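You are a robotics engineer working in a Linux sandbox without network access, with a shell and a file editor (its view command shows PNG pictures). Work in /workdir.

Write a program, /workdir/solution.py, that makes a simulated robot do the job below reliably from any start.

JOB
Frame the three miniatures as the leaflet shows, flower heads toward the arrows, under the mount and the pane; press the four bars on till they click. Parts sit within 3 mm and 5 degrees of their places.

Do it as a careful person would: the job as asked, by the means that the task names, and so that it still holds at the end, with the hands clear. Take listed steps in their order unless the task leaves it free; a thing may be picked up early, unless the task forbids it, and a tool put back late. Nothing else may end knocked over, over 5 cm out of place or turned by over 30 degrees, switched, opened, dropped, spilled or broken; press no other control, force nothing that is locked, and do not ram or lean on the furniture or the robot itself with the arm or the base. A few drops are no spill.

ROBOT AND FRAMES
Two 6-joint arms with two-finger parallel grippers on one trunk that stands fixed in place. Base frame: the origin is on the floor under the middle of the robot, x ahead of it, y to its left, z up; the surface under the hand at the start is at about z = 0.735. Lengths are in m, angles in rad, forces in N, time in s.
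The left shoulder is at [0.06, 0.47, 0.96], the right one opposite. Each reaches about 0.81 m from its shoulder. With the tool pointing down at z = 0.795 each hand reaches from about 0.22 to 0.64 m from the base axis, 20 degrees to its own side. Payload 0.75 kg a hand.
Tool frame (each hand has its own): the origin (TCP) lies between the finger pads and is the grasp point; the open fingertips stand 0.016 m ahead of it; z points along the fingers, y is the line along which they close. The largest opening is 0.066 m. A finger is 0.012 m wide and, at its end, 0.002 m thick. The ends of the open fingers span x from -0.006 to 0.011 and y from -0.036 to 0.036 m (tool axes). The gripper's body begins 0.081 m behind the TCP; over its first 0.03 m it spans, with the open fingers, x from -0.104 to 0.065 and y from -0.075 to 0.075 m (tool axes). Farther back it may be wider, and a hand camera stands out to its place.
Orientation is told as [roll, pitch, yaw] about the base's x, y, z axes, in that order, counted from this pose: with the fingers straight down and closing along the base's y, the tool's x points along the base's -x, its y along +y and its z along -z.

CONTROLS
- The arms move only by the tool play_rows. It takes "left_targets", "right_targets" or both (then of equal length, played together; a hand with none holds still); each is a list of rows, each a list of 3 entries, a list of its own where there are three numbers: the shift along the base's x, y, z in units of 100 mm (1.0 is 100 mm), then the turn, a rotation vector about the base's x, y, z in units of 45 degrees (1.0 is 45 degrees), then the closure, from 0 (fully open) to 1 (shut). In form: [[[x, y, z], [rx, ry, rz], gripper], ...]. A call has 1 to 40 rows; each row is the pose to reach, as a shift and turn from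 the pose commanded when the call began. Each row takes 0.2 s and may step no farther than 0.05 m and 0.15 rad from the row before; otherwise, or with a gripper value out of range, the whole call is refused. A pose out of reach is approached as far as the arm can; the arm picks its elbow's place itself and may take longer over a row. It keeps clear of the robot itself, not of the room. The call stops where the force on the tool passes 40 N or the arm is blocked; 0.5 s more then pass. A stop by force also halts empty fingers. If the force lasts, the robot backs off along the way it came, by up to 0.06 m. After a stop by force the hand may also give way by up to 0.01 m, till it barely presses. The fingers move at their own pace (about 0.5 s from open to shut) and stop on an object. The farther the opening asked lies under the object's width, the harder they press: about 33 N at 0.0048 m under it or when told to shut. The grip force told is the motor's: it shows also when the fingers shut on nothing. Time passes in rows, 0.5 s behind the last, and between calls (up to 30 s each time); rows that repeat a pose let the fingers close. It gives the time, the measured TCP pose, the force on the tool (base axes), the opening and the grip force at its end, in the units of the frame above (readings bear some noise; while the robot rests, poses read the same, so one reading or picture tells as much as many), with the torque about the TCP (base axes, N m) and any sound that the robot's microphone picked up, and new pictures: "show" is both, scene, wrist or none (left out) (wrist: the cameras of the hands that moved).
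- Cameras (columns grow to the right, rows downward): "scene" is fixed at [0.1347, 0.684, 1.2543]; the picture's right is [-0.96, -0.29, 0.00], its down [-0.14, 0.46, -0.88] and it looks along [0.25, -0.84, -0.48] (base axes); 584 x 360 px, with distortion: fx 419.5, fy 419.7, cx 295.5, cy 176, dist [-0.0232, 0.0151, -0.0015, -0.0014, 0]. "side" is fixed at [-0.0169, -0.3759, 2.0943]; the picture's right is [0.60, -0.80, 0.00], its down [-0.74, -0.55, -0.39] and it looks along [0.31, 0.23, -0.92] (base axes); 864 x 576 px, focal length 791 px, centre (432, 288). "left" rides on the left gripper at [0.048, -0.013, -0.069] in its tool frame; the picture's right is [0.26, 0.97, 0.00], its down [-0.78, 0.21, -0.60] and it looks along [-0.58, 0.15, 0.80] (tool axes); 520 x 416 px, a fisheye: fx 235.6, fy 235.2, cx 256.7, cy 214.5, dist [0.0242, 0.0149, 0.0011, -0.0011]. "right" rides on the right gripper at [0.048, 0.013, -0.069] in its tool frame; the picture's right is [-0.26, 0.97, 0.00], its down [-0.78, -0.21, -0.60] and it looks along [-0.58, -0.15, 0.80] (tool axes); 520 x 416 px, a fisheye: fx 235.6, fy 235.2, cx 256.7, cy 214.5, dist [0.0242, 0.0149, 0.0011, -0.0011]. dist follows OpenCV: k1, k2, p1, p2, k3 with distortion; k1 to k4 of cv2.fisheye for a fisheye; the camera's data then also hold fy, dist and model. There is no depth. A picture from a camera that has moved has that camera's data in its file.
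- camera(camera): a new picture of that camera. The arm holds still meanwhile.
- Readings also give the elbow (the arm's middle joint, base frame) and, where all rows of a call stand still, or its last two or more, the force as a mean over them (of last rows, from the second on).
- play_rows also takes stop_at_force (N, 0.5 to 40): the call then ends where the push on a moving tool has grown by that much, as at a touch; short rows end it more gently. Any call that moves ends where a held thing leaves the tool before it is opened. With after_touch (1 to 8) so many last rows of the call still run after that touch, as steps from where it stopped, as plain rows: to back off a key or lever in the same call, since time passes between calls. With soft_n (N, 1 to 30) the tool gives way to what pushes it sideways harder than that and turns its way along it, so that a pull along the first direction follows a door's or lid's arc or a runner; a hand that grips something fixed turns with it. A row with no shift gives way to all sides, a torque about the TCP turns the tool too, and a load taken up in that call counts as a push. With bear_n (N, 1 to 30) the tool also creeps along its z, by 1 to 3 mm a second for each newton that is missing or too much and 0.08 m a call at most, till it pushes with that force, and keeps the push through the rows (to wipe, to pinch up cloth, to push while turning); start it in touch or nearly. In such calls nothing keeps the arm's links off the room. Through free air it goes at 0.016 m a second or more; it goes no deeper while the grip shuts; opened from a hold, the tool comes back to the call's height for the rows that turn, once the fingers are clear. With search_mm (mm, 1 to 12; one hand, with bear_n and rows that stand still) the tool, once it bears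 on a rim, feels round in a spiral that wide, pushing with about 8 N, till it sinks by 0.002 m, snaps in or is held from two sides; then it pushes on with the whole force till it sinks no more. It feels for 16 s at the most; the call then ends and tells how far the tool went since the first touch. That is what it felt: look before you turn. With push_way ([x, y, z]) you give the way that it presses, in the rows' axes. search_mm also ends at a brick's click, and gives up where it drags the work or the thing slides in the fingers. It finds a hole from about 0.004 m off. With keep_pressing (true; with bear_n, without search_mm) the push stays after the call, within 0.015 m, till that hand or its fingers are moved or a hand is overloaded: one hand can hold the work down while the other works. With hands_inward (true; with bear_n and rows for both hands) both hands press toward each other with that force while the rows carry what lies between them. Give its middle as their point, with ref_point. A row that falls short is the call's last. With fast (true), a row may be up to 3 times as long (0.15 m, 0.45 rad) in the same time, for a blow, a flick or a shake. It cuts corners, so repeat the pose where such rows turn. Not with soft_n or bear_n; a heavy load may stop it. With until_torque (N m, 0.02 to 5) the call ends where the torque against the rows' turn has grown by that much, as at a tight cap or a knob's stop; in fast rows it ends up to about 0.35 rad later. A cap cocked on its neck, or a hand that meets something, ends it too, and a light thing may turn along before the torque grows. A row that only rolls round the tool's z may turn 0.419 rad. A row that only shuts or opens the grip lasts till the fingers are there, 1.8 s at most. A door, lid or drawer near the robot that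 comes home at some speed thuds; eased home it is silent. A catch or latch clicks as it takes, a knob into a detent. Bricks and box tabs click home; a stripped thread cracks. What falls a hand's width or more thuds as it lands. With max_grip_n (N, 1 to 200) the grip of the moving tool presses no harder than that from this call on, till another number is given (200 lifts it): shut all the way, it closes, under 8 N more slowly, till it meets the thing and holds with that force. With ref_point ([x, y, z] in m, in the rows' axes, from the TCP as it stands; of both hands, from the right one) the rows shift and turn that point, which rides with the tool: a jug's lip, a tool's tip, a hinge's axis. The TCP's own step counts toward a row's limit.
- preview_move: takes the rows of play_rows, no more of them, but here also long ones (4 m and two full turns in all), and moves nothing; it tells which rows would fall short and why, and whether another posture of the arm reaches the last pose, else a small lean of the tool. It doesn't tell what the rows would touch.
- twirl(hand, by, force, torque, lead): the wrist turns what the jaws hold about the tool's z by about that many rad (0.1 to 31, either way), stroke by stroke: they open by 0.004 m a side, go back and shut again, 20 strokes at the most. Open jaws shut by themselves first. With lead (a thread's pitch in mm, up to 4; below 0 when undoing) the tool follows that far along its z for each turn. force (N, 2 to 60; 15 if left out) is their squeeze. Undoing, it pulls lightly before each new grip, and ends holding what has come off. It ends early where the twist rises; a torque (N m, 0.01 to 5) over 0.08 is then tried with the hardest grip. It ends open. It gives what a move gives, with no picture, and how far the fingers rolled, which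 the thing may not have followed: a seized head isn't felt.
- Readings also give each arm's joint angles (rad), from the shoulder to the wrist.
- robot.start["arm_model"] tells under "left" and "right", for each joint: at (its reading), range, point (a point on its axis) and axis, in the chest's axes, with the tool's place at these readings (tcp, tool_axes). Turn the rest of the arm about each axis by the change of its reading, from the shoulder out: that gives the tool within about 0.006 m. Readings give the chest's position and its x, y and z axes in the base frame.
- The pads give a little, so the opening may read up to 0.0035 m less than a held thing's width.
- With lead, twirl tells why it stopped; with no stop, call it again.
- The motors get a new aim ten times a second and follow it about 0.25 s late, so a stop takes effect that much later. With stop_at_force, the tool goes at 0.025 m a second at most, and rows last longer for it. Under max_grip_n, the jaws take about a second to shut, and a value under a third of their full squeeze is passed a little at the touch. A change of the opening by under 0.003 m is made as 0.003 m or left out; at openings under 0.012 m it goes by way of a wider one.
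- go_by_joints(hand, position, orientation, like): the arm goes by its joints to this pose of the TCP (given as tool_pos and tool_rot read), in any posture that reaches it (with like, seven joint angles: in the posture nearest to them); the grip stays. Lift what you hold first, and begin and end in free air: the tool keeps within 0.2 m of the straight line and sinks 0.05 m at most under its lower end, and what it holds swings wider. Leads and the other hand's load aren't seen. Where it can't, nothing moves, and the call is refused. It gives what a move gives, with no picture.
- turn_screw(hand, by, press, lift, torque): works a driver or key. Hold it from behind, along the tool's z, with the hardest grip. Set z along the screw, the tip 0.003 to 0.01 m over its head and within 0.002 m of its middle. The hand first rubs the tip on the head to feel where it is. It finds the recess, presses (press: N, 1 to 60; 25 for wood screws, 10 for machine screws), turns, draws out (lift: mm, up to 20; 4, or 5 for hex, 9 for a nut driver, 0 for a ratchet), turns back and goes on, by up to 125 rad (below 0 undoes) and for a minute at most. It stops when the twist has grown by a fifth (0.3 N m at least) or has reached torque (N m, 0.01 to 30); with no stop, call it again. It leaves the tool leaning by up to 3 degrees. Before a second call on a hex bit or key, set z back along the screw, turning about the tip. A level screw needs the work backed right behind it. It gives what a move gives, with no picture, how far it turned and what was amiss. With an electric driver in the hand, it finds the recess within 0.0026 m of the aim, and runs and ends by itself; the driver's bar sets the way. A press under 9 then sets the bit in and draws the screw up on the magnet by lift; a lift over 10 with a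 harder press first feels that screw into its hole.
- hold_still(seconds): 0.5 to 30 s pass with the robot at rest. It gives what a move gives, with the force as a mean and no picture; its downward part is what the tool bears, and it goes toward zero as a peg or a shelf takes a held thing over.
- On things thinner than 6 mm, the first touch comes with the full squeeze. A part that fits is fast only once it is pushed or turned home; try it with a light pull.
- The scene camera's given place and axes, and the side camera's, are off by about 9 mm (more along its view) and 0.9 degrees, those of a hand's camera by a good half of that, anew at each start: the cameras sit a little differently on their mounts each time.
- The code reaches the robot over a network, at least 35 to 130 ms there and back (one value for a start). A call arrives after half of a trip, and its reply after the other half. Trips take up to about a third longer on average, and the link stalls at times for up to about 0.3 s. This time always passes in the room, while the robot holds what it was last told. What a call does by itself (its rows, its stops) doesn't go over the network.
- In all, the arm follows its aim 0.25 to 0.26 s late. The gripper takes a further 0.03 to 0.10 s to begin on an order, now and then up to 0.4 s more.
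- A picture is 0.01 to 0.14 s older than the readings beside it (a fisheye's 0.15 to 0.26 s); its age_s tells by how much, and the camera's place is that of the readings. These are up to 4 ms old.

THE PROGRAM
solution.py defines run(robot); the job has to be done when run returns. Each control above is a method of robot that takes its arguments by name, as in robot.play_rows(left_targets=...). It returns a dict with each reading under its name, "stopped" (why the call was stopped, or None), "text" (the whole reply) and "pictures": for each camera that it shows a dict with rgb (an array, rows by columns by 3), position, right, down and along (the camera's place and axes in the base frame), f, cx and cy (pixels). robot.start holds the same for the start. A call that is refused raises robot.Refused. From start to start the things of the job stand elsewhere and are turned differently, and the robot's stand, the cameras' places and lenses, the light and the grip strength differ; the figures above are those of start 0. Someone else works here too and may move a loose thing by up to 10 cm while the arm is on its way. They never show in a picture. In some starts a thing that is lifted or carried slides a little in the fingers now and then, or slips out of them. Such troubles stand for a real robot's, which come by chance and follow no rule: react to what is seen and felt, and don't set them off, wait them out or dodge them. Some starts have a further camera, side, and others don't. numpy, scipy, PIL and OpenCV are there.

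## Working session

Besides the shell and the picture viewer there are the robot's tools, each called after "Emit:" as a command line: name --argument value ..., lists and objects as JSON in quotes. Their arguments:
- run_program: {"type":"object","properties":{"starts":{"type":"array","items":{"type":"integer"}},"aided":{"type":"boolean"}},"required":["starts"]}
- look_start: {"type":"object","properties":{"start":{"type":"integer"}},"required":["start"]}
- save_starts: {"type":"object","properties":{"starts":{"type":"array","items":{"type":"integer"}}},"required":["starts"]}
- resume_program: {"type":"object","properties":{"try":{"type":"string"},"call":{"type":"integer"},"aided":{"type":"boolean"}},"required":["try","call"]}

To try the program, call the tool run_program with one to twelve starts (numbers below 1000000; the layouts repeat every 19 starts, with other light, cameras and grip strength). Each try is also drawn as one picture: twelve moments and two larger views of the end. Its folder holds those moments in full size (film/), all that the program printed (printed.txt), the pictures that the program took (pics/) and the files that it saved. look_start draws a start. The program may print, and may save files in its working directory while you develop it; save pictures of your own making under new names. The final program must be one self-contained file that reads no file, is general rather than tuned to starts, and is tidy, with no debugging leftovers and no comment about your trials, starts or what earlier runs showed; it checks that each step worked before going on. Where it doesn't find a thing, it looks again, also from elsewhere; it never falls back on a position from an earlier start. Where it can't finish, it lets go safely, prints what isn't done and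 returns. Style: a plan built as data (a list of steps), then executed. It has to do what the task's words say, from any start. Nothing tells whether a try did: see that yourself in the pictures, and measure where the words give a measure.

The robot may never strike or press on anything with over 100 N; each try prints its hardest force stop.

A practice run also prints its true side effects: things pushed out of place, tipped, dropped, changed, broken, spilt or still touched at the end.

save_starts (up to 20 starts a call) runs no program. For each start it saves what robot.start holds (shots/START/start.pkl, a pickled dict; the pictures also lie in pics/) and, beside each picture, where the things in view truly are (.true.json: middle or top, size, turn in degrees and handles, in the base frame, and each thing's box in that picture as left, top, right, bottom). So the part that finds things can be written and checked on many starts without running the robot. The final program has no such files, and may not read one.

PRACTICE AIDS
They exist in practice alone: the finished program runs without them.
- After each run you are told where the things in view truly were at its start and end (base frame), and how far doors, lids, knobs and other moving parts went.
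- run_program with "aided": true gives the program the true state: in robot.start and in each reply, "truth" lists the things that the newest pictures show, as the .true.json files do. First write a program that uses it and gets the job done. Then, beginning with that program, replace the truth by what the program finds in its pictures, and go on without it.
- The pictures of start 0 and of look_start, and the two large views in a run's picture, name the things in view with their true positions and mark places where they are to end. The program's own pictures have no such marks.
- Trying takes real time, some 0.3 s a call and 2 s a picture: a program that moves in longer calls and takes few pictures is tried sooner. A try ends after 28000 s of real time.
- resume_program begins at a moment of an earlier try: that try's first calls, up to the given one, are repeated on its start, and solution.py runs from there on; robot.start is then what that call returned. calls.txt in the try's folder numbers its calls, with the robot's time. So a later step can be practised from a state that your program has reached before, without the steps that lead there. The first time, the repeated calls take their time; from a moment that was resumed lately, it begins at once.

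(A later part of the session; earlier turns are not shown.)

Emit:
run_program --starts '[280,281,286,312,313,314,315,316,317,318,319,320]' --aided true

```text
start 280: the program ran to its end; ended at 988 s after 971 calls; force stops 0; side effects: none; picture: runs/048_start280/film.png
truly, at the start (base frame, m): triple picture frame middle [0.47, 0.065, 0.751], turned -90.0 degrees; pink cosmos miniature middle [0.366, 0.282, 0.749], turned -93.0 degrees; purple agapanthus miniature middle [0.374, 0.442, 0.749], turned -93.0 degrees; yellow daisy miniature middle [0.37, 0.362, 0.749], turned -93.0 degrees; green window mount middle [0.455, 0.358, 0.75], turned -93.0 degrees; clear pane middle [0.545, 0.353, 0.75], turned -93.0 degrees; long frame bar middle [0.303, -0.261, 0.745], turned -78.0 degrees; long frame bar middle [0.475, -0.22, 0.747], turned -90.0 degrees; short frame bar middle [0.356, 0.108, 0.741], turned 73.0 degrees; short frame bar middle [0.338, 0.017, 0.741], turned -135.0 degrees; board for pictures middle [0.455, 0.358, 0.742], turned -93.0 degrees; board for frame bars middle [0.45, -0.22, 0.738], turned -90.0 degrees; leaflet middle [0.672, 0.065, 0.882], turned -90.0 degrees
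truly, at the end (base frame, m): triple picture frame middle [0.464, 0.062, 0.751], turned -90.0 degrees; pink cosmos miniature middle [0.463, 0.123, 0.752], turned -90.0 degrees; purple agapanthus miniature middle [0.464, 0.062, 0.752], turned -90.0 degrees; yellow daisy miniature middle [0.464, 0.003, 0.752], turned -90.0 degrees; green window mount middle [0.465, 0.063, 0.756], turned 90.0 degrees; clear pane middle [0.463, 0.063, 0.758], turned -90.0 degrees; long frame bar middle [0.501, 0.063, 0.767], turned -90.0 degrees; long frame bar middle [0.427, 0.062, 0.767], turned -90.0 degrees; short frame bar middle [0.463, 0.164, 0.767], turned 91.0 degrees; short frame bar middle [0.465, -0.04, 0.767], turned 90.0 degrees; board for pictures middle [0.455, 0.358, 0.742], turned -93.0 degrees; board for frame bars middle [0.45, -0.22, 0.738], turned -90.0 degrees
lay the purple miniature in: the purple miniature slipped out of the left hand
Done.
robot time 988 real 1668 cpu 164 looks 299

start 281: the program ran to its end; ended at 773 s after 657 calls; force stops 0; side effects: none; picture: runs/048_start281/film.png
truly, at the start (base frame, m): triple picture frame middle [0.405, 0.017, 0.751], turned -76.0 degrees; pink cosmos miniature middle [0.282, 0.234, 0.749], turned -93.0 degrees; purple agapanthus miniature middle [0.291, 0.394, 0.749], turned -93.0 degrees; yellow daisy miniature middle [0.287, 0.314, 0.749], turned -93.0 degrees; green window mount middle [0.372, 0.31, 0.75], turned -93.0 degrees; clear pane middle [0.462, 0.305, 0.75], turned -93.0 degrees; long frame bar middle [0.253, -0.257, 0.745], turned -74.0 degrees; long frame bar middle [0.425, -0.264, 0.747], turned -90.0 degrees; short frame bar middle [0.235, 0.038, 0.741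], turned -165.0 degrees; short frame bar middle [0.502, -0.358, 0.747], turned -95.0 degrees; leaflet middle [0.609, -0.007, 0.882], turned -90.0 degrees; board for pictures middle [0.372, 0.31, 0.742], turned -93.0 degrees; board for frame bars middle [0.4, -0.264, 0.738], turned -90.0 degrees
truly, at the end (base frame, m): triple picture frame middle [0.407, 0.018, 0.751], turned -75.0 degrees; pink cosmos miniature middle [0.391, 0.077, 0.752], turned -75.0 degrees; purple agapanthus miniature middle [0.407, 0.019, 0.752], turned -75.0 degrees; yellow daisy miniature middle [0.422, -0.04, 0.752], turned -75.0 degrees; green window mount middle [0.405, 0.019, 0.756], turned -75.0 degrees; clear pane middle [0.407, 0.018, 0.758], turned 105.0 degrees; long frame bar middle [0.371, 0.009, 0.767], turned -75.0 degrees; long frame bar middle [0.442, 0.028, 0.767], turned 105.0 degrees; short frame bar middle [0.381, 0.117, 0.767], turned -76.0 degrees; short frame bar middle [0.433, -0.08, 0.767], turned 104.0 degrees; board for pictures middle [0.372, 0.31, 0.742], turned -93.0 degrees; board for frame bars middle [0.4, -0.264, 0.738], turned -90.0 degrees
lay the mount in: the mount slipped out of the left hand
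lay the mount in: the mount slipped out of the left hand
lay the mount in: the mount slipped out of the left hand
lay the first short bar in: the left hand stopped: it could not reach its goal
lay the first short bar in: the first short bar lies otherwise than it seemed from afar
lay the second short bar in: the second short bar slid in the jaws
Done.
robot time 773 real 1177 cpu 165 looks 208

start 286: the program ran to its end; ended at 879 s after 776 calls; force stops 0; side effects: none; picture: runs/048_start286/film.png
truly, at the start (base frame, m): triple picture frame middle [0.404, -0.031, 0.751], turned -85.0 degrees; pink cosmos miniature middle [0.327, 0.172, 0.749], turned -83.0 degrees; purple agapanthus miniature middle [0.309, 0.331, 0.749], turned -83.0 degrees; yellow daisy miniature middle [0.318, 0.252, 0.749], turned -83.0 degrees; green window mount middle [0.402, 0.262, 0.75], turned -83.0 degrees; clear pane middle [0.492, 0.272, 0.75], turned -83.0 degrees; long frame bar middle [0.496, -0.154, 0.746], turned 89.0 degrees; long frame bar middle [0.4, -0.317, 0.747], turned -96.0 degrees; short frame bar middle [0.293, -0.298, 0.747], turned 72.0 degrees; short frame bar middle [0.277, -0.182, 0.747], turned -142.0 degrees; board for frame bars middle [0.375, -0.315, 0.738], turned -96.0 degrees; board for pictures middle [0.402, 0.262, 0.742], turned -83.0 degrees; leaflet middle [0.622, -0.035, 0.882], turned -90.0 degrees; leaflet middle [0.624, -0.265, 1.417], turned -90.0 degrees
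truly, at the end (base frame, m): triple picture frame middle [0.407, -0.032, 0.751], turned -85.0 degrees; pink cosmos miniature middle [0.401, 0.028, 0.752], turned -85.0 degrees; purple agapanthus miniature middle [0.407, -0.032, 0.752], turned -85.0 degrees; yellow daisy miniature middle [0.412, -0.092, 0.752], turned -85.0 degrees; green window mount middle [0.407, -0.031, 0.756], turned -85.0 degrees; clear pane middle [0.408, -0.031, 0.758], turned -85.0 degrees; long frame bar middle [0.37, -0.035, 0.767], turned 95.0 degrees; long frame bar middle [0.444, -0.029, 0.767], turned 95.0 degrees; short frame bar middle [0.399, 0.069, 0.767], turned -85.0 degrees; short frame bar middle [0.416, -0.134, 0.767], turned -85.0 degrees; board for frame bars middle [0.375, -0.315, 0.738], turned -96.0 degrees; board for pictures middle [0.402, 0.262, 0.742], turned -83.0 degrees
lay the pane in: the pane slid in the jaws
feel that the pane lies flat: the pane lies on the rim
lay the pane in: the pane swung down in the jaws
lay the pane in: the pane is not where it was
lay the second long bar in: the second long bar is not where it was
lay the second short bar in: the second short bar slid in the jaws
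Done.
robot time 879 real 1418 cpu 159 looks 226

start 312: the program ran to its end; ended at 791 s after 728 calls; force stops 0; side effects: none; picture: runs/048_start312/film.png
truly, at the start (base frame, m): triple picture frame middle [0.395, 0.066, 0.751], turned -88.0 degrees; pink cosmos miniature middle [0.308, 0.275, 0.749], turned -85.0 degrees; purple agapanthus miniature middle [0.293, 0.435, 0.749], turned -85.0 degrees; yellow daisy miniature middle [0.301, 0.355, 0.749], turned -85.0 degrees; green window mount middle [0.385, 0.363, 0.75], turned -85.0 degrees; clear pane middle [0.475, 0.371, 0.75], turned -85.0 degrees; long frame bar middle [0.248, -0.218, 0.741], turned 92.0 degrees; long frame bar middle [0.425, -0.22, 0.747], turned -90.0 degrees; short frame bar middle [0.48, -0.104, 0.747], turned -123.0 degrees; short frame bar middle [0.498, -0.198, 0.747], turned 100.0 degrees; board for frame bars middle [0.4, -0.22, 0.738], turned -90.0 degrees; board for pictures middle [0.385, 0.363, 0.742], turned -85.0 degrees; leaflet middle [0.622, 0.065, 0.882], turned -90.0 degrees
truly, at the end (base frame, m): triple picture frame middle [0.395, 0.064, 0.751], turned -88.0 degrees; pink cosmos miniature middle [0.392, 0.125, 0.752], turned -88.0 degrees; purple agapanthus miniature middle [0.395, 0.064, 0.752], turned -88.0 degrees; yellow daisy miniature middle [0.397, 0.004, 0.752], turned -87.0 degrees; green window mount middle [0.395, 0.064, 0.756], turned 92.0 degrees; clear pane middle [0.396, 0.064, 0.758], turned -88.0 degrees; long frame bar middle [0.358, 0.063, 0.767], turned -88.0 degrees; long frame bar middle [0.432, 0.066, 0.767], turned -88.0 degrees; short frame bar middle [0.399, -0.038, 0.767], turned -88.0 degrees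; short frame bar middle [0.391, 0.166, 0.767], turned -88.0 degrees; board for pictures middle [0.385, 0.363, 0.742], turned -85.0 degrees; board for frame bars middle [0.4, -0.22, 0.738], turned -90.0 degrees
lay the mount in: the mount slid in the jaws
lay the pane in: the pane slipped out of the left hand
lay the first long bar in: the right hand stopped: it could not reach its goal
lay the first long bar in: the right hand stopped: it could not reach its goal
forced drop: second long bar
lay the second long bar in: the second long bar slipped out of the right hand
Done.
robot time 791 real 1181 cpu 147 looks 221

start 313: the program ran to its end; ended at 1466 s after 1264 calls; force stops 1, the hardest at 40 N; side effects: none; picture: runs/048_start313/film.png
truly, at the start (base frame, m): triple picture frame middle [0.344, 0.055, 0.751], turned -98.0 degrees; pink cosmos miniature middle [0.253, 0.272, 0.749], turned -90.0 degrees; purple agapanthus miniature middle [0.253, 0.432, 0.749], turned -90.0 degrees; yellow daisy miniature middle [0.253, 0.352, 0.749], turned -90.0 degrees; green window mount middle [0.338, 0.352, 0.75], turned -90.0 degrees; clear pane middle [0.428, 0.352, 0.75], turned -90.0 degrees; long frame bar middle [0.422, -0.224, 0.747], turned -86.0 degrees; long frame bar middle [0.362, -0.228, 0.747], turned -86.0 degrees; short frame bar middle [0.461, 0.045, 0.741], turned 67.0 degrees; short frame bar middle [0.225, -0.227, 0.747], turned 125.0 degrees; leaflet middle [0.57, 0.058, 0.882], turned -90.0 degrees; board for frame bars middle [0.337, -0.23, 0.738], turned -86.0 degrees; board for pictures middle [0.338, 0.352, 0.742], turned -90.0 degrees; leaflet middle [0.574, -0.165, 1.417], turned -90.0 degrees
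truly, at the end (base frame, m): triple picture frame middle [0.351, 0.055, 0.751], turned -98.0 degrees; pink cosmos miniature middle [0.358, 0.115, 0.752], turned -98.0 degrees; purple agapanthus miniature middle [0.351, 0.056, 0.752], turned -98.0 degrees; yellow daisy miniature middle [0.343, -0.005, 0.752], turned -98.0 degrees; green window mount middle [0.351, 0.055, 0.756], turned -98.0 degrees; clear pane middle [0.35, 0.056, 0.758], turned -98.0 degrees; long frame bar middle [0.387, 0.05, 0.767], turned 82.0 degrees; long frame bar middle [0.314, 0.06, 0.767], turned 82.0 degrees; short frame bar middle [0.364, 0.156, 0.767], turned 83.0 degrees; short frame bar middle [0.337, -0.046, 0.767], turned 82.0 degrees; board for pictures middle [0.338, 0.352, 0.742], turned -90.0 degrees; board for frame bars middle [0.337, -0.228, 0.738], turned -86.0 degrees
lay the purple miniature in: the purple miniature slipped out of the left hand
lay the yellow miniature in: the yellow miniature slipped out of the left hand
lay the pane in: the pane slipped out of the left hand
forced drop: second long bar
lay the second long bar in: the second long bar slipped out of the right hand
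turn over what has fallen: the fallen second long bar lies otherwise than it seemed from afar
turn over what has fallen: the fallen second long bar lies otherwise than it seemed from afar
turn over what has fallen: the fallen second long bar lies otherwise than it seemed from afar
turn over what has fallen: the fallen second long bar lies otherwise than it seemed from afar
free what cannot be taken up: the fallen second long bar was drawn aside
turn over what has fallen: the fallen second long bar lies otherwise than it seemed from afar
turn over what has fallen: the fallen second long bar lies otherwise than it seemed from afar
turn over what has fallen: the right hand stopped: stopped in row 2 (right hand): the force on the tool passed its limit at 40 N (the readings are from after the stop); the commanded pose is now the measured one
free what cannot be taken up: the fallen second long bar was drawn aside
lay the second long bar in: the second long bar slipped out of the right hand
lay the first short bar in: the first short bar lies otherwise than it seemed from afar
forced drop: second short bar
lay the second short bar in: the second short bar slipped out of the left hand
Done.
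robot time 1466 real 2083 cpu 261 looks 372

start 314: the program ran to its end; ended at 1004 s after 815 calls; force stops 0; side effects: none; picture: runs/048_start314/film.png
truly, at the start (base frame, m): triple picture frame middle [0.361, 0.064, 0.751], turned -94.0 degrees; pink cosmos miniature middle [0.23, 0.281, 0.749], turned -96.0 degrees; purple agapanthus miniature middle [0.247, 0.44, 0.749], turned -96.0 degrees; yellow daisy miniature middle [0.239, 0.36, 0.749], turned -96.0 degrees; green window mount middle [0.323, 0.352, 0.75], turned -96.0 degrees; clear pane middle [0.413, 0.342, 0.75], turned -96.0 degrees; long frame bar middle [0.519, -0.287, 0.745], turned -63.0 degrees; long frame bar middle [0.373, -0.238, 0.747], turned -88.0 degrees; short frame bar middle [0.459, 0.014, 0.741], turned -16.0 degrees; short frame bar middle [0.322, -0.175, 0.747], turned -33.0 degrees; board for pictures middle [0.323, 0.352, 0.742], turned -96.0 degrees; leaflet middle [0.559, 0.083, 0.882], turned -90.0 degrees; board for frame bars middle [0.349, -0.239, 0.738], turned -88.0 degrees; leaflet middle [0.574, -0.165, 1.417], turned -90.0 degrees
truly, at the end (base frame, m): triple picture frame middle [0.367, 0.061, 0.751], turned -94.0 degrees; pink cosmos miniature middle [0.371, 0.122, 0.752], turned -94.0 degrees; purple agapanthus miniature middle [0.367, 0.061, 0.752], turned -94.0 degrees; yellow daisy miniature middle [0.362, 0.002, 0.752], turned -94.0 degrees; green window mount middle [0.368, 0.061, 0.756], turned -94.0 degrees; clear pane middle [0.367, 0.062, 0.758], turned -94.0 degrees; long frame bar middle [0.404, 0.058, 0.767], turned 86.0 degrees; long frame bar middle [0.33, 0.064, 0.767], turned 86.0 degrees; short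 frame bar middle [0.375, 0.163, 0.767], turned 86.0 degrees; short frame bar middle [0.36, -0.04, 0.767], turned -94.0 degrees; board for pictures middle [0.323, 0.352, 0.742], turned -96.0 degrees; board for frame bars middle [0.349, -0.239, 0.738], turned -88.0 degrees
lay the pink miniature in: the pink miniature slid in the jaws
forced drop: first long bar
lay the first long bar in: the first long bar slipped out of the right hand
forced drop: second long bar
lay the second long bar in: the second long bar slipped out of the right hand
forced drop: first short bar
lay the first short bar in: the first short bar slipped out of the right hand
Done.
robot time 1004 real 1534 cpu 232 looks 239

start 315: the program ran to its end; ended at 1116 s after 985 calls; force stops 0; side effects: none; picture: runs/048_start315/film.png
truly, at the start (base frame, m): triple picture frame middle [0.491, -0.13, 0.751], turned -107.0 degrees; pink cosmos miniature middle [0.425, 0.075, 0.749], turned -89.0 degrees; purple agapanthus miniature middle [0.422, 0.235, 0.749], turned -89.0 degrees; yellow daisy miniature middle [0.424, 0.155, 0.749], turned -89.0 degrees; green window mount middle [0.509, 0.156, 0.75], turned -89.0 degrees; clear pane middle [0.599, 0.158, 0.75], turned -89.0 degrees; long frame bar middle [0.54, -0.487, 0.747], turned 90.0 degrees; long frame bar middle [0.503, -0.422, 0.747], turned -93.0 degrees; short frame bar middle [0.442, -0.491, 0.747], turned -137.0 degrees; short frame bar middle [0.36, -0.315, 0.747], turned -126.0 degrees; board for pictures middle [0.509, 0.156, 0.742], turned -89.0 degrees; board for frame bars middle [0.478, -0.421, 0.738], turned -93.0 degrees; leaflet middle [0.716, -0.11, 0.882], turned -90.0 degrees
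truly, at the end (base frame, m): triple picture frame middle [0.495, -0.126, 0.751], turned -107.0 degrees; pink cosmos miniature middle [0.512, -0.069, 0.752], turned -107.0 degrees; purple agapanthus miniature middle [0.494, -0.126, 0.752], turned -107.0 degrees; yellow daisy miniature middle [0.478, -0.183, 0.752], turned -107.0 degrees; green window mount middle [0.494, -0.126, 0.756], turned -107.0 degrees; clear pane middle [0.494, -0.126, 0.758], turned -107.0 degrees; long frame bar middle [0.53, -0.137, 0.767], turned -107.0 degrees; long frame bar middle [0.459, -0.115, 0.767], turned -107.0 degrees; short frame bar middle [0.525, -0.028, 0.767], turned 73.0 degrees; short frame bar middle [0.465, -0.223, 0.767], turned -107.0 degrees; board for frame bars middle [0.478, -0.42, 0.738], turned -93.0 degrees
lay the purple miniature in: the purple miniature slipped out of the left hand
lay the purple miniature in: the purple miniature lies otherwise than it seemed from afar
lay the yellow miniature in: the yellow miniature slipped out of the right hand
forced drop: first long bar
lay the first long bar in: the first long bar slipped out of the right hand
forced drop: first short bar
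lay the first short bar in: the first short bar slipped out of the right hand
lay the second short bar in: the second short bar slid in the jaws
forced drop: second short bar
lay the second short bar in: the second short bar slipped out of the left hand
Done.
robot time 1116 real 1470 cpu 160 looks 292

start 316: the program ran to its end; ended at 785 s after 721 calls; force stops 0; side effects: none; picture: runs/048_start316/film.png
truly, at the start (base frame, m): triple picture frame middle [0.445, -0.088, 0.751], turned -82.0 degrees; pink cosmos miniature middle [0.331, 0.122, 0.749], turned -87.0 degrees; purple agapanthus miniature middle [0.323, 0.281, 0.749], turned -87.0 degrees; yellow daisy miniature middle [0.327, 0.201, 0.749], turned -87.0 degrees; green window mount middle [0.412, 0.206, 0.75], turned -87.0 degrees; clear pane middle [0.501, 0.21, 0.75], turned -87.0 degrees; long frame bar middle [0.535, -0.439, 0.746], turned -172.0 degrees; long frame bar middle [0.395, -0.396, 0.747], turned -92.0 degrees; short frame bar middle [0.292, -0.054, 0.741], turned -27.0 degrees; short frame bar middle [0.321, -0.448, 0.747], turned -47.0 degrees; board for pictures middle [0.412, 0.206, 0.742], turned -87.0 degrees; leaflet middle [0.622, -0.085, 0.882], turned -90.0 degrees; board for frame bars middle [0.37, -0.395, 0.738], turned -92.0 degrees
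truly, at the end (base frame, m): triple picture frame middle [0.445, -0.087, 0.751], turned -82.0 degrees; pink cosmos miniature middle [0.453, -0.147, 0.752], turned -82.0 degrees; purple agapanthus miniature middle [0.444, -0.088, 0.752], turned -82.0 degrees; yellow daisy miniature middle [0.436, -0.028, 0.752], turned -82.0 degrees; green window mount middle [0.446, -0.087, 0.756], turned -82.0 degrees; clear pane middle [0.444, -0.088, 0.758], turned -82.0 degrees; long frame bar middle [0.408, -0.093, 0.767], turned 98.0 degrees; long frame bar middle [0.481, -0.082, 0.767], turned 98.0 degrees; short frame bar middle [0.459, -0.189, 0.767], turned 98.0 degrees; short frame bar middle [0.431, 0.014, 0.767], turned 98.0 degrees; board for frame bars middle [0.369, -0.395, 0.738], turned -92.0 degrees; board for pictures middle [0.412, 0.206, 0.742], turned -87.0 degrees
lay the first long bar in: the first long bar slipped out of the right hand
lay the first long bar in: the first long bar is not where it was
turn over what has fallen: the fallen first long bar slipped out of the right hand
turn over what has fallen: the fallen first long bar lies otherwise than it seemed from afar
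turn over what has fallen: the fallen first long bar lies otherwise than it seemed from afar
turn over what has fallen: the fallen first long bar lies otherwise than it seemed from afar
free what cannot be taken up: the fallen first long bar was drawn aside
Done.
robot time 785 real 1187 cpu 150 looks 217

start 317: the program ran to its end; ended at 873 s after 811 calls; force stops 0; side effects: none; picture: runs/048_start317/film.png
truly, at the start (base frame, m): triple picture frame middle [0.464, -0.032, 0.751], turned -88.0 degrees; pink cosmos miniature middle [0.378, 0.164, 0.749], turned -81.0 degrees; purple agapanthus miniature middle [0.353, 0.322, 0.749], turned -81.0 degrees; yellow daisy miniature middle [0.365, 0.243, 0.749], turned -81.0 degrees; green window mount middle [0.449, 0.256, 0.75], turned -81.0 degrees; clear pane middle [0.538, 0.27, 0.75], turned -81.0 degrees; long frame bar middle [0.558, -0.257, 0.747], turned -87.0 degrees; long frame bar middle [0.471, -0.307, 0.747], turned -89.0 degrees; short frame bar middle [0.305, -0.121, 0.741], turned -96.0 degrees; short frame bar middle [0.28, -0.268, 0.741], turned 21.0 degrees; board for pictures middle [0.449, 0.256, 0.742], turned -81.0 degrees; leaflet middle [0.672, -0.035, 0.882], turned -90.0 degrees; board for frame bars middle [0.446, -0.307, 0.738], turned -89.0 degrees
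truly, at the end (base frame, m): triple picture frame middle [0.464, -0.032, 0.751], turned -89.0 degrees; pink cosmos miniature middle [0.462, 0.027, 0.752], turned -89.0 degrees; purple agapanthus miniature middle [0.464, -0.033, 0.752], turned -89.0 degrees; yellow daisy miniature middle [0.464, -0.093, 0.752], turned -89.0 degrees; green window mount middle [0.464, -0.033, 0.756], turned -89.0 degrees; clear pane middle [0.464, -0.032, 0.758], turned -89.0 degrees; long frame bar middle [0.427, -0.033, 0.767], turned -89.0 degrees; long frame bar middle [0.501, -0.031, 0.767], turned -89.0 degrees; short frame bar middle [0.466, -0.134, 0.767], turned 93.0 degrees; short frame bar middle [0.462, 0.07, 0.767], turned -89.0 degrees; board for frame bars middle [0.446, -0.307, 0.738], turned -89.0 degrees; board for pictures middle [0.449, 0.256, 0.742], turned -81.0 degrees
forced drop: first long bar
lay the first long bar in: the first long bar slipped out of the right hand
forced drop: second long bar
lay the second long bar in: the second long bar slipped out of the right hand
forced drop: first short bar
lay the first short bar in: the first short bar slipped out of the right hand
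Done.
robot time 873 real 1332 cpu 159 looks 246

start 318: the program ran to its end; ended at 640 s after 572 calls; force stops 0; side effects: none; picture: runs/048_start318/film.png
truly, at the start (base frame, m): triple picture frame middle [0.47, 0.065, 0.751], turned -90.0 degrees; pink cosmos miniature middle [0.366, 0.282, 0.749], turned -93.0 degrees; purple agapanthus miniature middle [0.374, 0.442, 0.749], turned -93.0 degrees; yellow daisy miniature middle [0.37, 0.362, 0.749], turned -93.0 degrees; green window mount middle [0.455, 0.358, 0.75], turned -93.0 degrees; clear pane middle [0.545, 0.353, 0.75], turned -93.0 degrees; long frame bar middle [0.303, -0.261, 0.745], turned -78.0 degrees; long frame bar middle [0.475, -0.22, 0.747], turned -90.0 degrees; short frame bar middle [0.356, 0.108, 0.741], turned 73.0 degrees; short frame bar middle [0.338, 0.017, 0.741], turned -135.0 degrees; board for pictures middle [0.455, 0.358, 0.742], turned -93.0 degrees; board for frame bars middle [0.45, -0.22, 0.738], turned -90.0 degrees; leaflet middle [0.672, 0.065, 0.882], turned -90.0 degrees
truly, at the end (base frame, m): triple picture frame middle [0.47, 0.064, 0.751], turned -90.0 degrees; pink cosmos miniature middle [0.47, 0.125, 0.752], turned -90.0 degrees; purple agapanthus miniature middle [0.469, 0.065, 0.752], turned -90.0 degrees; yellow daisy miniature middle [0.469, 0.005, 0.752], turned -90.0 degrees; green window mount middle [0.469, 0.065, 0.756], turned 90.0 degrees; clear pane middle [0.469, 0.065, 0.758], turned -90.0 degrees; long frame bar middle [0.433, 0.065, 0.767], turned -90.0 degrees; long frame bar middle [0.507, 0.064, 0.767], turned -90.0 degrees; short frame bar middle [0.47, -0.038, 0.767], turned 90.0 degrees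; short frame bar middle [0.47, 0.166, 0.767], turned -90.0 degrees; board for pictures middle [0.455, 0.358, 0.742], turned -93.0 degrees; board for frame bars middle [0.45, -0.22, 0.738], turned -90.0 degrees
Done.
robot time 640 real 1022 cpu 127 looks 177

start 319: the program ran to its end; ended at 818 s after 748 calls; force stops 0; side effects: none; picture: runs/048_start319/film.png
truly, at the start (base frame, m): triple picture frame middle [0.405, 0.017, 0.751], turned -76.0 degrees; pink cosmos miniature middle [0.283, 0.234, 0.749], turned -93.0 degrees; purple agapanthus miniature middle [0.291, 0.394, 0.749], turned -93.0 degrees; yellow daisy miniature middle [0.287, 0.314, 0.749], turned -93.0 degrees; green window mount middle [0.372, 0.31, 0.75], turned -93.0 degrees; clear pane middle [0.462, 0.305, 0.75], turned -93.0 degrees; long frame bar middle [0.253, -0.257, 0.745], turned -74.0 degrees; long frame bar middle [0.425, -0.264, 0.747], turned -90.0 degrees; short frame bar middle [0.235, 0.038, 0.741], turned -165.0 degrees; short frame bar middle [0.502, -0.359, 0.747], turned -95.0 degrees; leaflet middle [0.609, -0.008, 0.882], turned -90.0 degrees; board for pictures middle [0.372, 0.31, 0.742], turned -93.0 degrees; board for frame bars middle [0.4, -0.264, 0.738], turned -90.0 degrees
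truly, at the end (base frame, m): triple picture frame middle [0.405, 0.017, 0.751], turned -76.0 degrees; pink cosmos miniature middle [0.391, 0.075, 0.752], turned -75.0 degrees; purple agapanthus miniature middle [0.405, 0.018, 0.752], turned -75.0 degrees; yellow daisy miniature middle [0.419, -0.04, 0.752], turned -76.0 degrees; green window mount middle [0.405, 0.017, 0.756], turned 105.0 degrees; clear pane middle [0.405, 0.018, 0.758], turned 105.0 degrees; long frame bar middle [0.369, 0.008, 0.767], turned -76.0 degrees; long frame bar middle [0.441, 0.027, 0.767], turned 104.0 degrees; short frame bar middle [0.38, 0.116, 0.767], turned -76.0 degrees; short frame bar middle [0.431, -0.081, 0.767], turned 103.0 degrees; board for pictures middle [0.372, 0.31, 0.742], turned -93.0 degrees; board for frame bars middle [0.4, -0.264, 0.738], turned -90.0 degrees
lay the purple miniature in: the purple miniature slipped out of the left hand
lay the first short bar in: the left hand stopped: it could not reach its goal
lay the first short bar in: the first short bar is not where it was
lay the first short bar in: the right hand stopped: it could not reach its goal
lay the first short bar in: the right hand stopped: it could not reach its goal
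lay the first short bar in: the first short bar slid in the jaws
lay the first short bar in: the first short bar slid in the jaws
lay the first short bar in: the first short bar slid in the jaws
Done.
robot time 818 real 1276 cpu 145 looks 234

start 320: the program ran to its end; ended at 900 s after 879 calls; force stops 0; side effects: none; picture: runs/048_start320/film.png
truly, at the start (base frame, m): triple picture frame middle [0.588, -0.03, 0.751], turned -89.0 degrees; pink cosmos miniature middle [0.457, 0.164, 0.749], turned -88.0 degrees; purple agapanthus miniature middle [0.453, 0.324, 0.749], turned -88.0 degrees; yellow daisy miniature middle [0.455, 0.244, 0.749], turned -88.0 degrees; green window mount middle [0.54, 0.246, 0.75], turned -88.0 degrees; clear pane middle [0.63, 0.249, 0.75], turned -88.0 degrees; long frame bar middle [0.421, -0.139, 0.744], turned 79.0 degrees; long frame bar middle [0.575, -0.32, 0.747], turned -90.0 degrees; short frame bar middle [0.389, -0.287, 0.741], turned 78.0 degrees; short frame bar middle [0.39, -0.375, 0.741], turned -118.0 degrees; board for frame bars middle [0.55, -0.32, 0.738], turned -90.0 degrees; board for pictures middle [0.54, 0.246, 0.742], turned -88.0 degrees; leaflet middle [0.766, -0.018, 0.882], turned -90.0 degrees
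truly, at the end (base frame, m): triple picture frame middle [0.503, -0.03, 0.751], turned -89.0 degrees; pink cosmos miniature middle [0.503, 0.03, 0.752], turned -90.0 degrees; purple agapanthus miniature middle [0.504, -0.03, 0.752], turned -90.0 degrees; yellow daisy miniature middle [0.504, -0.091, 0.752], turned -89.0 degrees; green window mount middle [0.503, -0.029, 0.756], turned -89.0 degrees; clear pane middle [0.504, -0.03, 0.758], turned -89.0 degrees; long frame bar middle [0.466, -0.03, 0.767], turned -89.0 degrees; long frame bar middle [0.54, -0.03, 0.767], turned -89.0 degrees; short frame bar middle [0.505, -0.132, 0.767], turned -89.0 degrees; short frame bar middle [0.502, 0.072, 0.767], turned -89.0 degrees; board for frame bars middle [0.55, -0.32, 0.738], turned -90.0 degrees; board for pictures middle [0.54, 0.246, 0.742], turned -88.0 degrees
lay the first short bar in: the first short bar slid in the jaws
lay the first short bar in: the first short bar slid in the jaws
forced drop: second short bar
lay the second short bar in: the second short bar slipped out of the left hand
Done.
robot time 900 real 1409 cpu 146 looks 271
```

```bash
cd /workdir; grep -nE "^(==|#|[a-zA-Z])|released|->lower|>>" runs/048_start280/log.txt | cut -c1-190 | tail -62
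```

```text
112:   ->lower True
115:   released: seated True misfit [ 0.8 -0.9 -0.8]
116:== pick yellow miniature left grip [-6.   0.  16.6] lean 20 roll 0 on table from [368.9 363.1 746. ] to [368.9 363.1 746. ]
131:== lay yellow miniature left grip [-6.   0.  16.1] lean 20 roll 0 on frame from [368.1 363.9 777. ] to [469.1   5.9 749.2]
144:   ->lower True
147:   released: seated True misfit [ 0.5 -1.1 -0.7]
148:== pick mount left grip [ 7.8  0.  12.8] lean 15 roll 0 on table from [454.  358.8 749.6] to [454.  358.8 749.6]
163:== lay mount left grip [ 7.1 -0.  12. ] lean 15 roll 0 on frame from [454.1 359.  779.5] to [468.6  65.8 755.2]
174:   ->lower True
177:   released: seated True misfit [ 0.6 -0.3  0.3]
178:== pick pane left grip [-7.8  0.  13.8] lean 15 roll 0 on table from [544.1 354.  748.9] to [544.1 354.  748.9]
193:== lay pane left grip [-7.7  0.1 13.8] lean 15 roll 0 on frame from [544.9 355.1 778.1] to [468.6  65.9 757.2]
208:   ->lower True
211:   released: seated True misfit [ 0.6 -0.   0. ]
212:== touch frame [ 30. -40.  25.] left lean 10
216:== touch frame [-30.  40.  25.] left lean 10
220:== touch frame [ 0.  0. 24.] left lean 10
226:== pick first long bar right grip [75.7  0.  18.4] lean 20 roll 0 on table from [ 473.8 -219.8  742. ] to [ 473.8 -219.8  742. ]
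241:== lay first long bar right grip [74.5 -0.  19.1] lean 20 roll -0 on frame from [ 475.8 -219.9  774.6] to [431.2  66.5 760.4]
266:   ->lower True
269:   released: seated True misfit [0.4 2.  2.1]
270:== touch first long bar [ 0.   0.  13.2] left lean 5
274:   [ 0.5 -0.4 -0.1] 8N   [ 0.7 -0.5 -0.3] 13N   [ 2.  -2.2 -0.1] 13N   >> c380 heard: snap
277:== pick second long bar right grip [79.   0.  16.8] lean 35 roll 0 on table from [ 302.  -260.5  738.8] to [ 302.  -260.5  738.8]
292:== lay second long bar right grip [79.1 -0.4 17.3] lean 35 roll -0 on frame from [ 303.6 -259.8  772.3] to [505.7  66.5 760.4]
317:   ->lower True
320:   released: seated True misfit [0.7 1.9 3.4]
321:== touch second long bar [ 0.   0.  13.2] left lean 15
325:   [ 0.3 -0.5  0.4] 2N   [ 1.  -1.   0.1] 5N   [ 1.  -0.9 -0.2] 7N   >> c462 heard: snap
328:== pick first short bar left grip [ 3.8  0.  19. ] lean 0 roll 0 on table from [354.5 108.2 735.3] to [354.5 108.2 735.3]
343:== lay first short bar left grip [ 4.   0.1 18.3] lean 1 roll 0 on frame from [355.7 107.2 765.4] to [467.8 167.8 760.4]
360:   ->lower True
363:   released: seated True misfit [0.7 0.2 0.3]
364:== touch first short bar [ 0.   0.  13.2] left lean 0
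368:   [ 0.1 -0.1 -0.1] 12N   [ 0.3 -0.2 -0.3] 16N   [ 0.8 -0.4 -0.2] 18N   >> c519 heard: snap
371:== pick second short bar right grip [13.2  0.  18.4] lean 20 roll 0 on table from [337.8  17.8 735.1] to [337.8  17.8 735.1]
386:== lay second short bar right grip [13.4 -0.1 18.5] lean 20 roll -0 on frame from [337.8  18.7 767.4] to [469.5 -37.  760.6]
417:   ->lower True
420:   released: seated False misfit [1.6 1.2 6.6]
421:== pick second short bar right grip [15.2  0.  18.4] lean 20 roll 0 on table from [470.7 -37.2 764.6] to [470.7 -37.2 764.6]
436:== lay second short bar right grip [14.9  0.2 19. ] lean 21 roll -0 on frame from [471.8 -34.7 796.6] to [469.6 -37.3 760.7]
453:   ->lower False
476:   ->lower False
487:   ->lower False
508:   ->lower True
510:   released: seated False misfit [1.7 1.7 6.3]
511:== pick second short bar right grip [13.2  0.  18.4] lean 20 roll 0 on table from [469.  -38.  764.3] to [469.  -38.  764.3]
526:== lay second short bar right grip [12.1  0.5 19.1] lean 22 roll -2 on frame from [469.1 -35.7 794.4] to [467.4 -38.4 760.4]
551:   ->lower False
560:   ->lower False
569:   ->lower False
580:   ->lower False
589:   ->lower False
598:   ->lower False
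617:   ->lower False
637:   ->lower False
661:   ->lower True
665:   released: seated True misfit [1.7 1.5 4.5]
666:== touch second short bar [ 0.   0.  13.2] right lean 15
670:   [ 0.   0.1 -0.1] 5N   [ 0.2  0.4 -0.1] 5N   [0.9 1.2 0. ] 8N   [ 1.1  1.5 -0.1] 8N   [ 1.1  1.4 -0.2] 11N   [ 1.1  1.3 -0.3] 12N   [ 1.   1.2 -0.3] 13N   [ 1.   1.2 -0.4] 15N   [ 1.  
673:Done.
674:robot time 988 real 1668 cpu 164 looks 299
```

```bash
cd /workdir; grep -hE -B7 "could not reach" runs/048_start{312,319,281}/log.txt | grep -E "^(==)|>>|could not" | cut -c1-260; echo; grep -nE "^(==|#|[a-zA-Z])|TRUTH|found|>>" runs/048_start313/log.txt | cut -c1-200 | sed -n '/DROP second long/,/pick first short/p'
```

```text
   >> c372 right hand out of reach, approached as far as the arm can: row 1 (row 1: the arm would meet the robot's body; short by 0.006 m and 0.0 rad)
lay the first long bar in: the right hand stopped: it could not reach its goal
   >> c387 right hand out of reach, approached as far as the arm can: row 1 (row 1: the arm would meet the robot's body; short by 0.008 m and 0.0 rad)
lay the first long bar in: the right hand stopped: it could not reach its goal
   >> c501 left hand out of reach, approached as far as the arm can: row 1 (row 1: the arm would meet the robot's body; short by 0.009 m and 0.0 rad)
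lay the first short bar in: the left hand stopped: it could not reach its goal
   >> c525 right hand out of reach, approached as far as the arm can: row 1 (row 1: the arm would meet the robot's body; short by 0.012 m and 0.0 rad)
lay the first short bar in: the right hand stopped: it could not reach its goal
   >> c536 right hand out of reach, approached as far as the arm can: row 1 (row 1: the arm would meet the robot's body; short by 0.007 m and 0.0 rad)
lay the first short bar in: the right hand stopped: it could not reach its goal
   >> c524 left hand out of reach, approached as far as the arm can: row 1 (row 1: the arm would meet the robot's body; short by 0.006 m and 0.0 rad)
lay the first short bar in: the left hand stopped: it could not reach its goal

495:#### DROP second long bar row 11 of 29 106 mm before the end
496:lay the second long bar in: the second long bar slipped out of the right hand
497:   TRUTH long frame bar [ 363. -175.  747.] -154.0 180
499:   found fallen second long bar [ 354.2 -176.3  741.3] -154 tilt 2
500:== pick fallen second long bar right grip [52.4  0.  19. ] lean 0 roll 0 on table from [ 354.2 -176.3  741.3] to [ 354.2 -176.3  741.3]
505:turn over what has fallen: the fallen second long bar lies otherwise than it seemed from afar
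506:== pick fallen second long bar right grip [52.4  0.  19. ] lean 0 roll 0 on table from [ 353.7 -174.4  742.2] to [ 353.7 -174.4  742.2]
521:   TRUTH long frame bar [ 322. -212.  747.] 51.0 180
523:   found fallen second long bar [ 313.  -212.4  741.7] -129 tilt 5
524:== pick fallen second long bar right grip [52.4  0.  19. ] lean 0 roll 0 on table from [ 313.  -212.4  741.7] to [ 313.  -212.4  741.7]
539:   TRUTH long frame bar [ 316. -216.  747.] -130.0 180
541:   found fallen second long bar [ 288.8 -230.8  741.6] -130 tilt 27
542:== pick fallen second long bar right grip [-3.8  0.  29. ] lean 0 roll 0 on table from [ 288.8 -230.8  741.6] to [ 288.8 -230.8  741.6]
545:turn over what has fallen: the fallen second long bar lies otherwise than it seemed from afar
546:== pick fallen second long bar right grip [-3.8  0.  29. ] lean 0 roll 0 on table from [ 291.2 -227.1  751.1] to [ 291.2 -227.1  751.1]
549:turn over what has fallen: the fallen second long bar lies otherwise than it seemed from afar
550:== pick fallen second long bar right grip [-3.8 -2.5 29.6] lean -0 roll -5 on table from [ 299.8 -213.2  745.8] to [ 299.8 -213.2  745.8]
555:turn over what has fallen: the fallen second long bar lies otherwise than it seemed from afar
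556:== rake fallen second long bar [ 298.4 -216.1  749.6]
576:free what cannot be taken up: the fallen second long bar was drawn aside
577:   TRUTH long frame bar [ 285. -212.  747.] -130.0 180
580:   found fallen second long bar [ 275.2 -212.6  741.7] -130 tilt 7
581:== pick fallen second long bar right grip [-60.   0.  19.] lean 0 roll 0 on table from [ 275.2 -212.6  741.7] to [ 275.2 -212.6  741.7]
596:   TRUTH long frame bar [ 299. -192.  747.] 42.0 180
599:   found fallen second long bar [ 288.2 -192.4  742. ] -138 tilt 4
600:== pick fallen second long bar right grip [-60.   0.  19.] lean 0 roll 0 on table from [ 288.2 -192.4  742. ] to [ 288.2 -192.4  742. ]
615:   TRUTH short frame bar [ 218. -220.  747.] 134.0 0
617:   found fallen second long bar [ 325.7 -166.2  741.9] 38 tilt 28
618:== pick fallen second long bar right grip [ 3.8  0.  29. ] lean 0 roll 0 on table from [ 325.7 -166.2  741.9] to [ 325.7 -166.2  741.9]
621:turn over what has fallen: the fallen second long bar lies otherwise than it seemed from afar
622:== pick fallen second long bar right grip [34.7 -2.6 30.9] lean -10 roll 5 on table from [ 324.  -168.6  750.4] to [ 324.  -168.6  750.4]
625:turn over what has fallen: the fallen second long bar lies otherwise than it seemed from afar
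626:== pick fallen second long bar right grip [36.1 -7.7 30.9] lean -5 roll 15 on table from [ 323.1 -167.8  752.9] to [ 323.1 -167.8  752.9]
633:   >> c886 stopped in row 2 (right hand): the force on the tool passed its limit at 40 N (the readings are from after the stop); the commanded pose is now the measured one
634:turn over what has fallen: the right hand stopped: stopped in row 2 (right hand): the force on the tool passed its limit at 40 N (the readings are from after the stop); the commanded pose is now t
635:== rake fallen second long bar [ 321.8 -172.7  748.7]
655:free what cannot be taken up: the fallen second long bar was drawn aside
656:   TRUTH long frame bar [ 314. -153.  747.] -141.0 180
657:   TRUTH short frame bar [ 214. -207.  747.] 130.0 0
659:   found fallen second long bar [ 300.2 -156.4  744.4] -141 tilt 4
660:== pick fallen second long bar right grip [-60.   0.  19.] lean 0 roll 0 on table from [ 300.2 -156.4  744.4] to [ 300.2 -156.4  744.4]
675:   TRUTH long frame bar [ 316. -205.  747.] 45.0 180
677:   found fallen second long bar [ 303.4 -206.3  741. ] -136 tilt 4
678:== pick fallen second long bar right grip [-60.   0.  19.] lean 0 roll 0 on table from [ 303.4 -206.3  741. ] to [ 303.4 -206.3  741. ]
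693:   TRUTH long frame bar [ 283. -174.  747.] -124.0 0
695:   found second long bar [ 271.6 -173.8  745.3] -124 tilt 2
696:== pick second long bar right grip [-9.   0.  18.4] lean 20 roll 0 on table from [ 271.6 -173.8  745.3] to [ 271.6 -173.8  745.3]
709:   >> c1006 stopped in row 3 (right hand): the held thing left the tool; the commanded pose is now the measured one
710:lay the second long bar in: the second long bar slipped out of the right hand
712:   found second long bar [ 274.  -177.   742.1] -127 tilt 2
713:== pick second long bar right grip [-9.   0.  18.4] lean 20 roll 0 on table from [ 274.  -177.   742.1] to [ 274.  -177.   742.1]
728:== lay second long bar right grip [-10.    0.3  19.2] lean 20 roll 0 on frame from [ 274.2 -175.6  770. ] to [372.8  48.4 760.1]
756:   TRUTH long frame bar [385.  52. 768.] 82.0 0
759:== touch second long bar [ 0.   0.  13.2] left lean 0
763:   [ 0.2 -0.6 -0. ] 6N   [ 0.7 -1.6 -0. ] 9N   [ 0.8 -1.7 -0.1] 13N   [ 0.6 -1.6 -0.1] 14N   >> c1096 heard: snap
765:   TRUTH purple agapanthus miniature [349.  57. 752.] -98.0 0
766:   TRUTH yellow daisy miniature [341.  -4. 752.] -98.0 0
768:== pick first short bar right grip [-3.2  0.  20.3] lean -10 roll 0 on table from [ 212.8 -224.9  741.6] to [ 212.8 -224.9  741.6]
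```

```bash
cd /workdir; cat src/d_arm.py; sed -n 28,120p src/a_geom.py
```

```text
# ---------------------------------------------------------------- the arms

FULL_OPENING = 66 * MM
POINTING_DOWN = np.diag([-1.0, 1.0, -1.0])
JOINTS = [0, 1, 3, 4, 5, 6]


def leaning_down(yaw, lean=0.0):
    """The tool's axes with the fingers down, turned about the vertical and leant about the closing line."""
    return turn(Z_AXIS * yaw) @ turn(Y_AXIS * lean) @ POINTING_DOWN


def heading(tool):
    return np.arctan2(-tool[0, 1], tool[1, 1])


class Chain:
    """An arm's kinematics, as its readings have them."""

    def __init__(self, start, side):
        model, chest = start["arm_model"][side], np.array(start["chest position"])
        self.home = np.array(model["at"])[JOINTS]
        self.pivots = np.array(model["point"])[JOINTS] + chest
        self.axes = unit(np.array(model["axis"])[JOINTS])
        self.ranges = np.array(model["range"])[JOINTS]
        self.tool = pose(model["tcp"] + chest, squared_up(np.array(model["tool_axes"]).T))
        self.shoulder, self.hand_length = self.pivots[1], norm(self.pivots[4] - self.tool[:3, 3])

    def wrist(self, tool):
        return tool[..., :3, 3] - self.hand_length * tool[..., :3, 2]

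    def posture(self, tool):
        """Rough joint angles for a tool that points about down."""
        x, y, _ = self.wrist(tool) - self.shoulder
        bearing, way = np.arctan2(y, x), np.sign(self.axes[0, 2])
        return np.array([way * bearing, 0.75, 1.45, 0, 0.95, way * wrapped(bearing - heading(tool))])

    def room(self, angles):
        """How far the joints stand from their nearest stop."""
        return np.minimum(angles - self.ranges[:, 0], self.ranges[:, 1] - angles).min()

    def forward(self, angles):
        """The tool's pose, and the rates of its place and turn (base axes) with the joints."""
        link, pivots, axes = np.eye(4), [], []
        for pivot, axis, angle in zip(self.pivots, self.axes, angles - self.home):
            pivots.append(carry(link, pivot))
            axes.append(link[:3, :3] @ axis)
            swing = turn(axis * angle)
            link = link @ pose(pivot - swing @ pivot, swing)
        tool = link @ self.tool
        return tool, np.vstack([np.cross(axes, tool[:3, 3] - pivots).T, np.transpose(axes)])

    def levers(self, angles):
        """The levers of the hand's weight about the joints."""
        tool, rates = self.forward(angles)
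        return np.cross(rates[3:].T, tool[:3, 2])[:, 2] * self.hand_length / 2 - rates[2]

    def inverse(self, goal, angles):
        for _ in range(25):
            tool, rates = self.forward(angles)
            step = np.linalg.solve(rates.T @ rates + 1e-6 * np.eye(6), rates.T @ gap(tool, goal))
            angles = angles + step / max(1, np.abs(step).max() / 0.4)
            if np.abs(step).max() < 1e-4:
                break
        return angles


class Arm:
    """Moves one arm in terms of its joints' readings, making up for their sag and friction.

    A joint trails its command by an amount that depends on its lever and on the way it slides. A small Kalman
    filter learns the rest: an offset of the commanded pose, each joint's local sag and each joint's friction.
    """
    SAG = np.array([0, -53, -19, -75, -20, 0]) * 1e-3
    FRICTION = np.array([2.8, 8.8, 6.7, 2, 3, 2.3]) * 1e-3
    FRICTION_BY_LEVER = np.array([0, 23.3, 0, 0, 0, 0]) * 1e-3
    LOCAL_DOUBT = np.diag((np.array([1.5, 3, 2.5, 1.5, 1.5, 1.5]) * 1e-3) ** 2)

    def __init__(self, robot, side):
        self.robot, self.side = robot, side
        self.chain = Chain(robot.start, side)
        self.closure, self.snaps = 0.0, 0
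        self.take(robot.start)
        self.aim = self.chain.forward(self.angles + 0.77 * self.SAG * self.chain.levers(self.angles))[0]
        self.learnt = np.zeros(18)
        self.doubt = block_diag(spread(0.7, 0.15), self.LOCAL_DOUBT, np.diag((0.15 * self.FRICTION) ** 2))

    def take(self, reply):
        axes = Rotation.from_euler("xyz", reply[f"{self.side}_tool_rot"]).as_matrix() @ POINTING_DOWN
        self.read = pose(reply[f"{self.side}_tool_pos"], axes)
        self.angles = self.chain.inverse(self.read, np.array(reply[f"{self.side}_joint angles"])[JOINTS])
        self.opening = reply[f"{self.side}_grip_width"]
        self.snaps += "snap" in reply["text"]
        self.reply = reply

    def trail(self, angles, ways):
        """How far the joints trail while they slide these ways, and the rates of that with the learnt values."""
        (tool, rates), levers = self.chain.forward(angles), self.chain.levers(angles)
        rows = np.hstack([-np.linalg.solve(rates, block_diag(np.eye(3), tool[:3, :3])), np.eye(6), np.diag(ways)])
        friction = self.FRICTION + self.FRICTION_BY_LEVER * abs(levers)
        return self.SAG * levers + ways * friction + rows @ self.learnt, rows

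    def play(self, aims):
        """Commands the poses one after another, with rows between them. Tells whether all were played."""
        rows, last = [], self.aim
        for aim in aims:
            step = gap(last, aim)
            count = int(max(norm(step[:3]) / 0.045, norm(step[3:]) / 0.14)) + 1
            rows += [moved(last, step * k / count) for k in range(1, count + 1)]
            last = aim
        for first in range(0, len(rows), 40):
            batch = rows[first:first + 40]
            steps = [gap(self.aim, row) for row in batch]
            targets = [[list(step[:3] * 10), list(step[3:] / (45 * DEG)), self.closure] for step in steps]
            self.take(self.robot.play_rows(**{f"{self.side}_targets": targets}))
            self.aim = batch[-1]
            if self.reply["stopped"] or "out of reach" in self.reply["text"]:
                self.aim, self.learnt[:6] = self.read, 0
                self.doubt[:6, :6] += spread(8, 1)
                return False
        return True

    def learn(self, ways, swing):
        """Learns from the joints that slid. After a wide swing they come to rest anywhere within their friction."""
        trail, rows = self.trail(self.angles, ways)
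        surprise, slid = self.chain.inverse(self.aim, self.angles) - self.angles - trail, abs(ways) > 0.9
        by_tool = inv(self.chain.forward(self.angles)[1])
        noise = by_tool @ spread(0.55, 0.1) @ by_tool.T + np.diag((0.7e-3 + min(swing / 0.05, 1) * self.FRICTION) ** 2)
        gain = self.doubt @ rows[slid].T @ inv((rows @ self.doubt @ rows.T + noise)[slid][:, slid])
        self.learnt += gain @ surprise[slid]
        self.doubt -= gain @ rows[slid] @ self.doubt

    def follow(self, path, free=True):
        """Runs through joint angles, a row each. In free air it learns from where it comes to rest."""
        swing, aims = abs(path[-1] - self.angles).max(), []
        kept = np.exp(-0.04 - swing / 0.25)
        self.learnt[6:12] *= kept
        fade(self.doubt, slice(6, 12), kept, self.LOCAL_DOUBT)
        for last, angles in zip([self.angles] + path[:-1], path):
            ways = np.clip((angles - last) / 2e-4, -1, 1)
            aims.append(self.chain.forward(angles + self.trail(angles, ways)[0])[0])
        arrived = self.play(aims + aims[-1:])
        if arrived and free:
            self.learn(ways, swing)
        return arrived
# ---------------------------------------------------------------- rigid motions

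def turn(vector):
    return cv2.Rodrigues(np.asarray(vector, float))[0]


def turn_of(matrix):
    return Rotation.from_matrix(matrix[:3, :3]).as_rotvec()


def pose(place=(0, 0, 0), axes=None):
    matrix = np.eye(4)
    matrix[:3, 3] = place
    if axes is not None:
        matrix[:3, :3] = axes
    return matrix


def flat(x, y, z, yaw=0.0):
    return pose((x, y, z), turn(Z_AXIS * yaw))


def yaw_of(matrix):
    return np.arctan2(matrix[1, 0], matrix[0, 0])


def wrapped(angle):
    return (angle + np.pi) % (2 * np.pi) - np.pi


def motion(six):
    """The pose made of a shift and a rotation vector."""
    return pose(six[:3], turn(six[3:]))


def six_of(matrix):
    return np.r_[matrix[:3, 3], turn_of(matrix)]


def carry(matrix, points):
    return np.asarray(points) @ matrix[:3, :3].T + matrix[:3, 3]


def carry_all(matrices, points):
    """The points as they lie at each of some poses."""
    return points @ matrices[..., :3, :3].swapaxes(-1, -2) + matrices[..., None, :3, 3]


def lattice(*ranges):
    return np.stack(np.meshgrid(*ranges, indexing="ij"), -1)


def unit(vectors):
    vectors = np.asarray(vectors, float)
    return vectors / np.maximum(norm(vectors, axis=-1, keepdims=True), 1e-12)


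def squared_up(axes):
    left, _, right = np.linalg.svd(axes)
    return left @ right


def adjoint(matrix):
    axes = matrix[:3, :3]
    return np.block([[axes, np.cross(matrix[:3, 3], axes.T).T], [np.zeros((3, 3)), axes]])


def spread(shift_mm, turn_deg, about=None):
    """Covariance of a small motion, given along the axes of the pose `about`."""
    sigma = np.r_[np.ones(3) * shift_mm * MM, np.ones(3) * turn_deg * DEG]
    change = np.eye(6) if about is None else adjoint(about)
    return change @ np.diag(sigma ** 2) @ change.T


def fade(doubt, slot, kept, fresh):
    """Lets the covariance of some of a Kalman filter's values fade toward a fresh one."""
    doubt[slot] *= kept
    doubt[:, slot] *= kept
    doubt[slot, slot] += (1 - kept ** 2) * fresh


def raised(matrix, height):
    return pose(Z_AXIS * height) @ matrix


def gap(start, end):
    """The shift and the rotation vector, both in base axes, from one pose to another."""
    return np.r_[end[:3, 3] - start[:3, 3], turn_of(end[:3, :3] @ start[:3, :3].T)]


def moved(start, step):
    return pose(start[:3, 3] + step[:3], turn(step[3:]) @ start[:3, :3])
```

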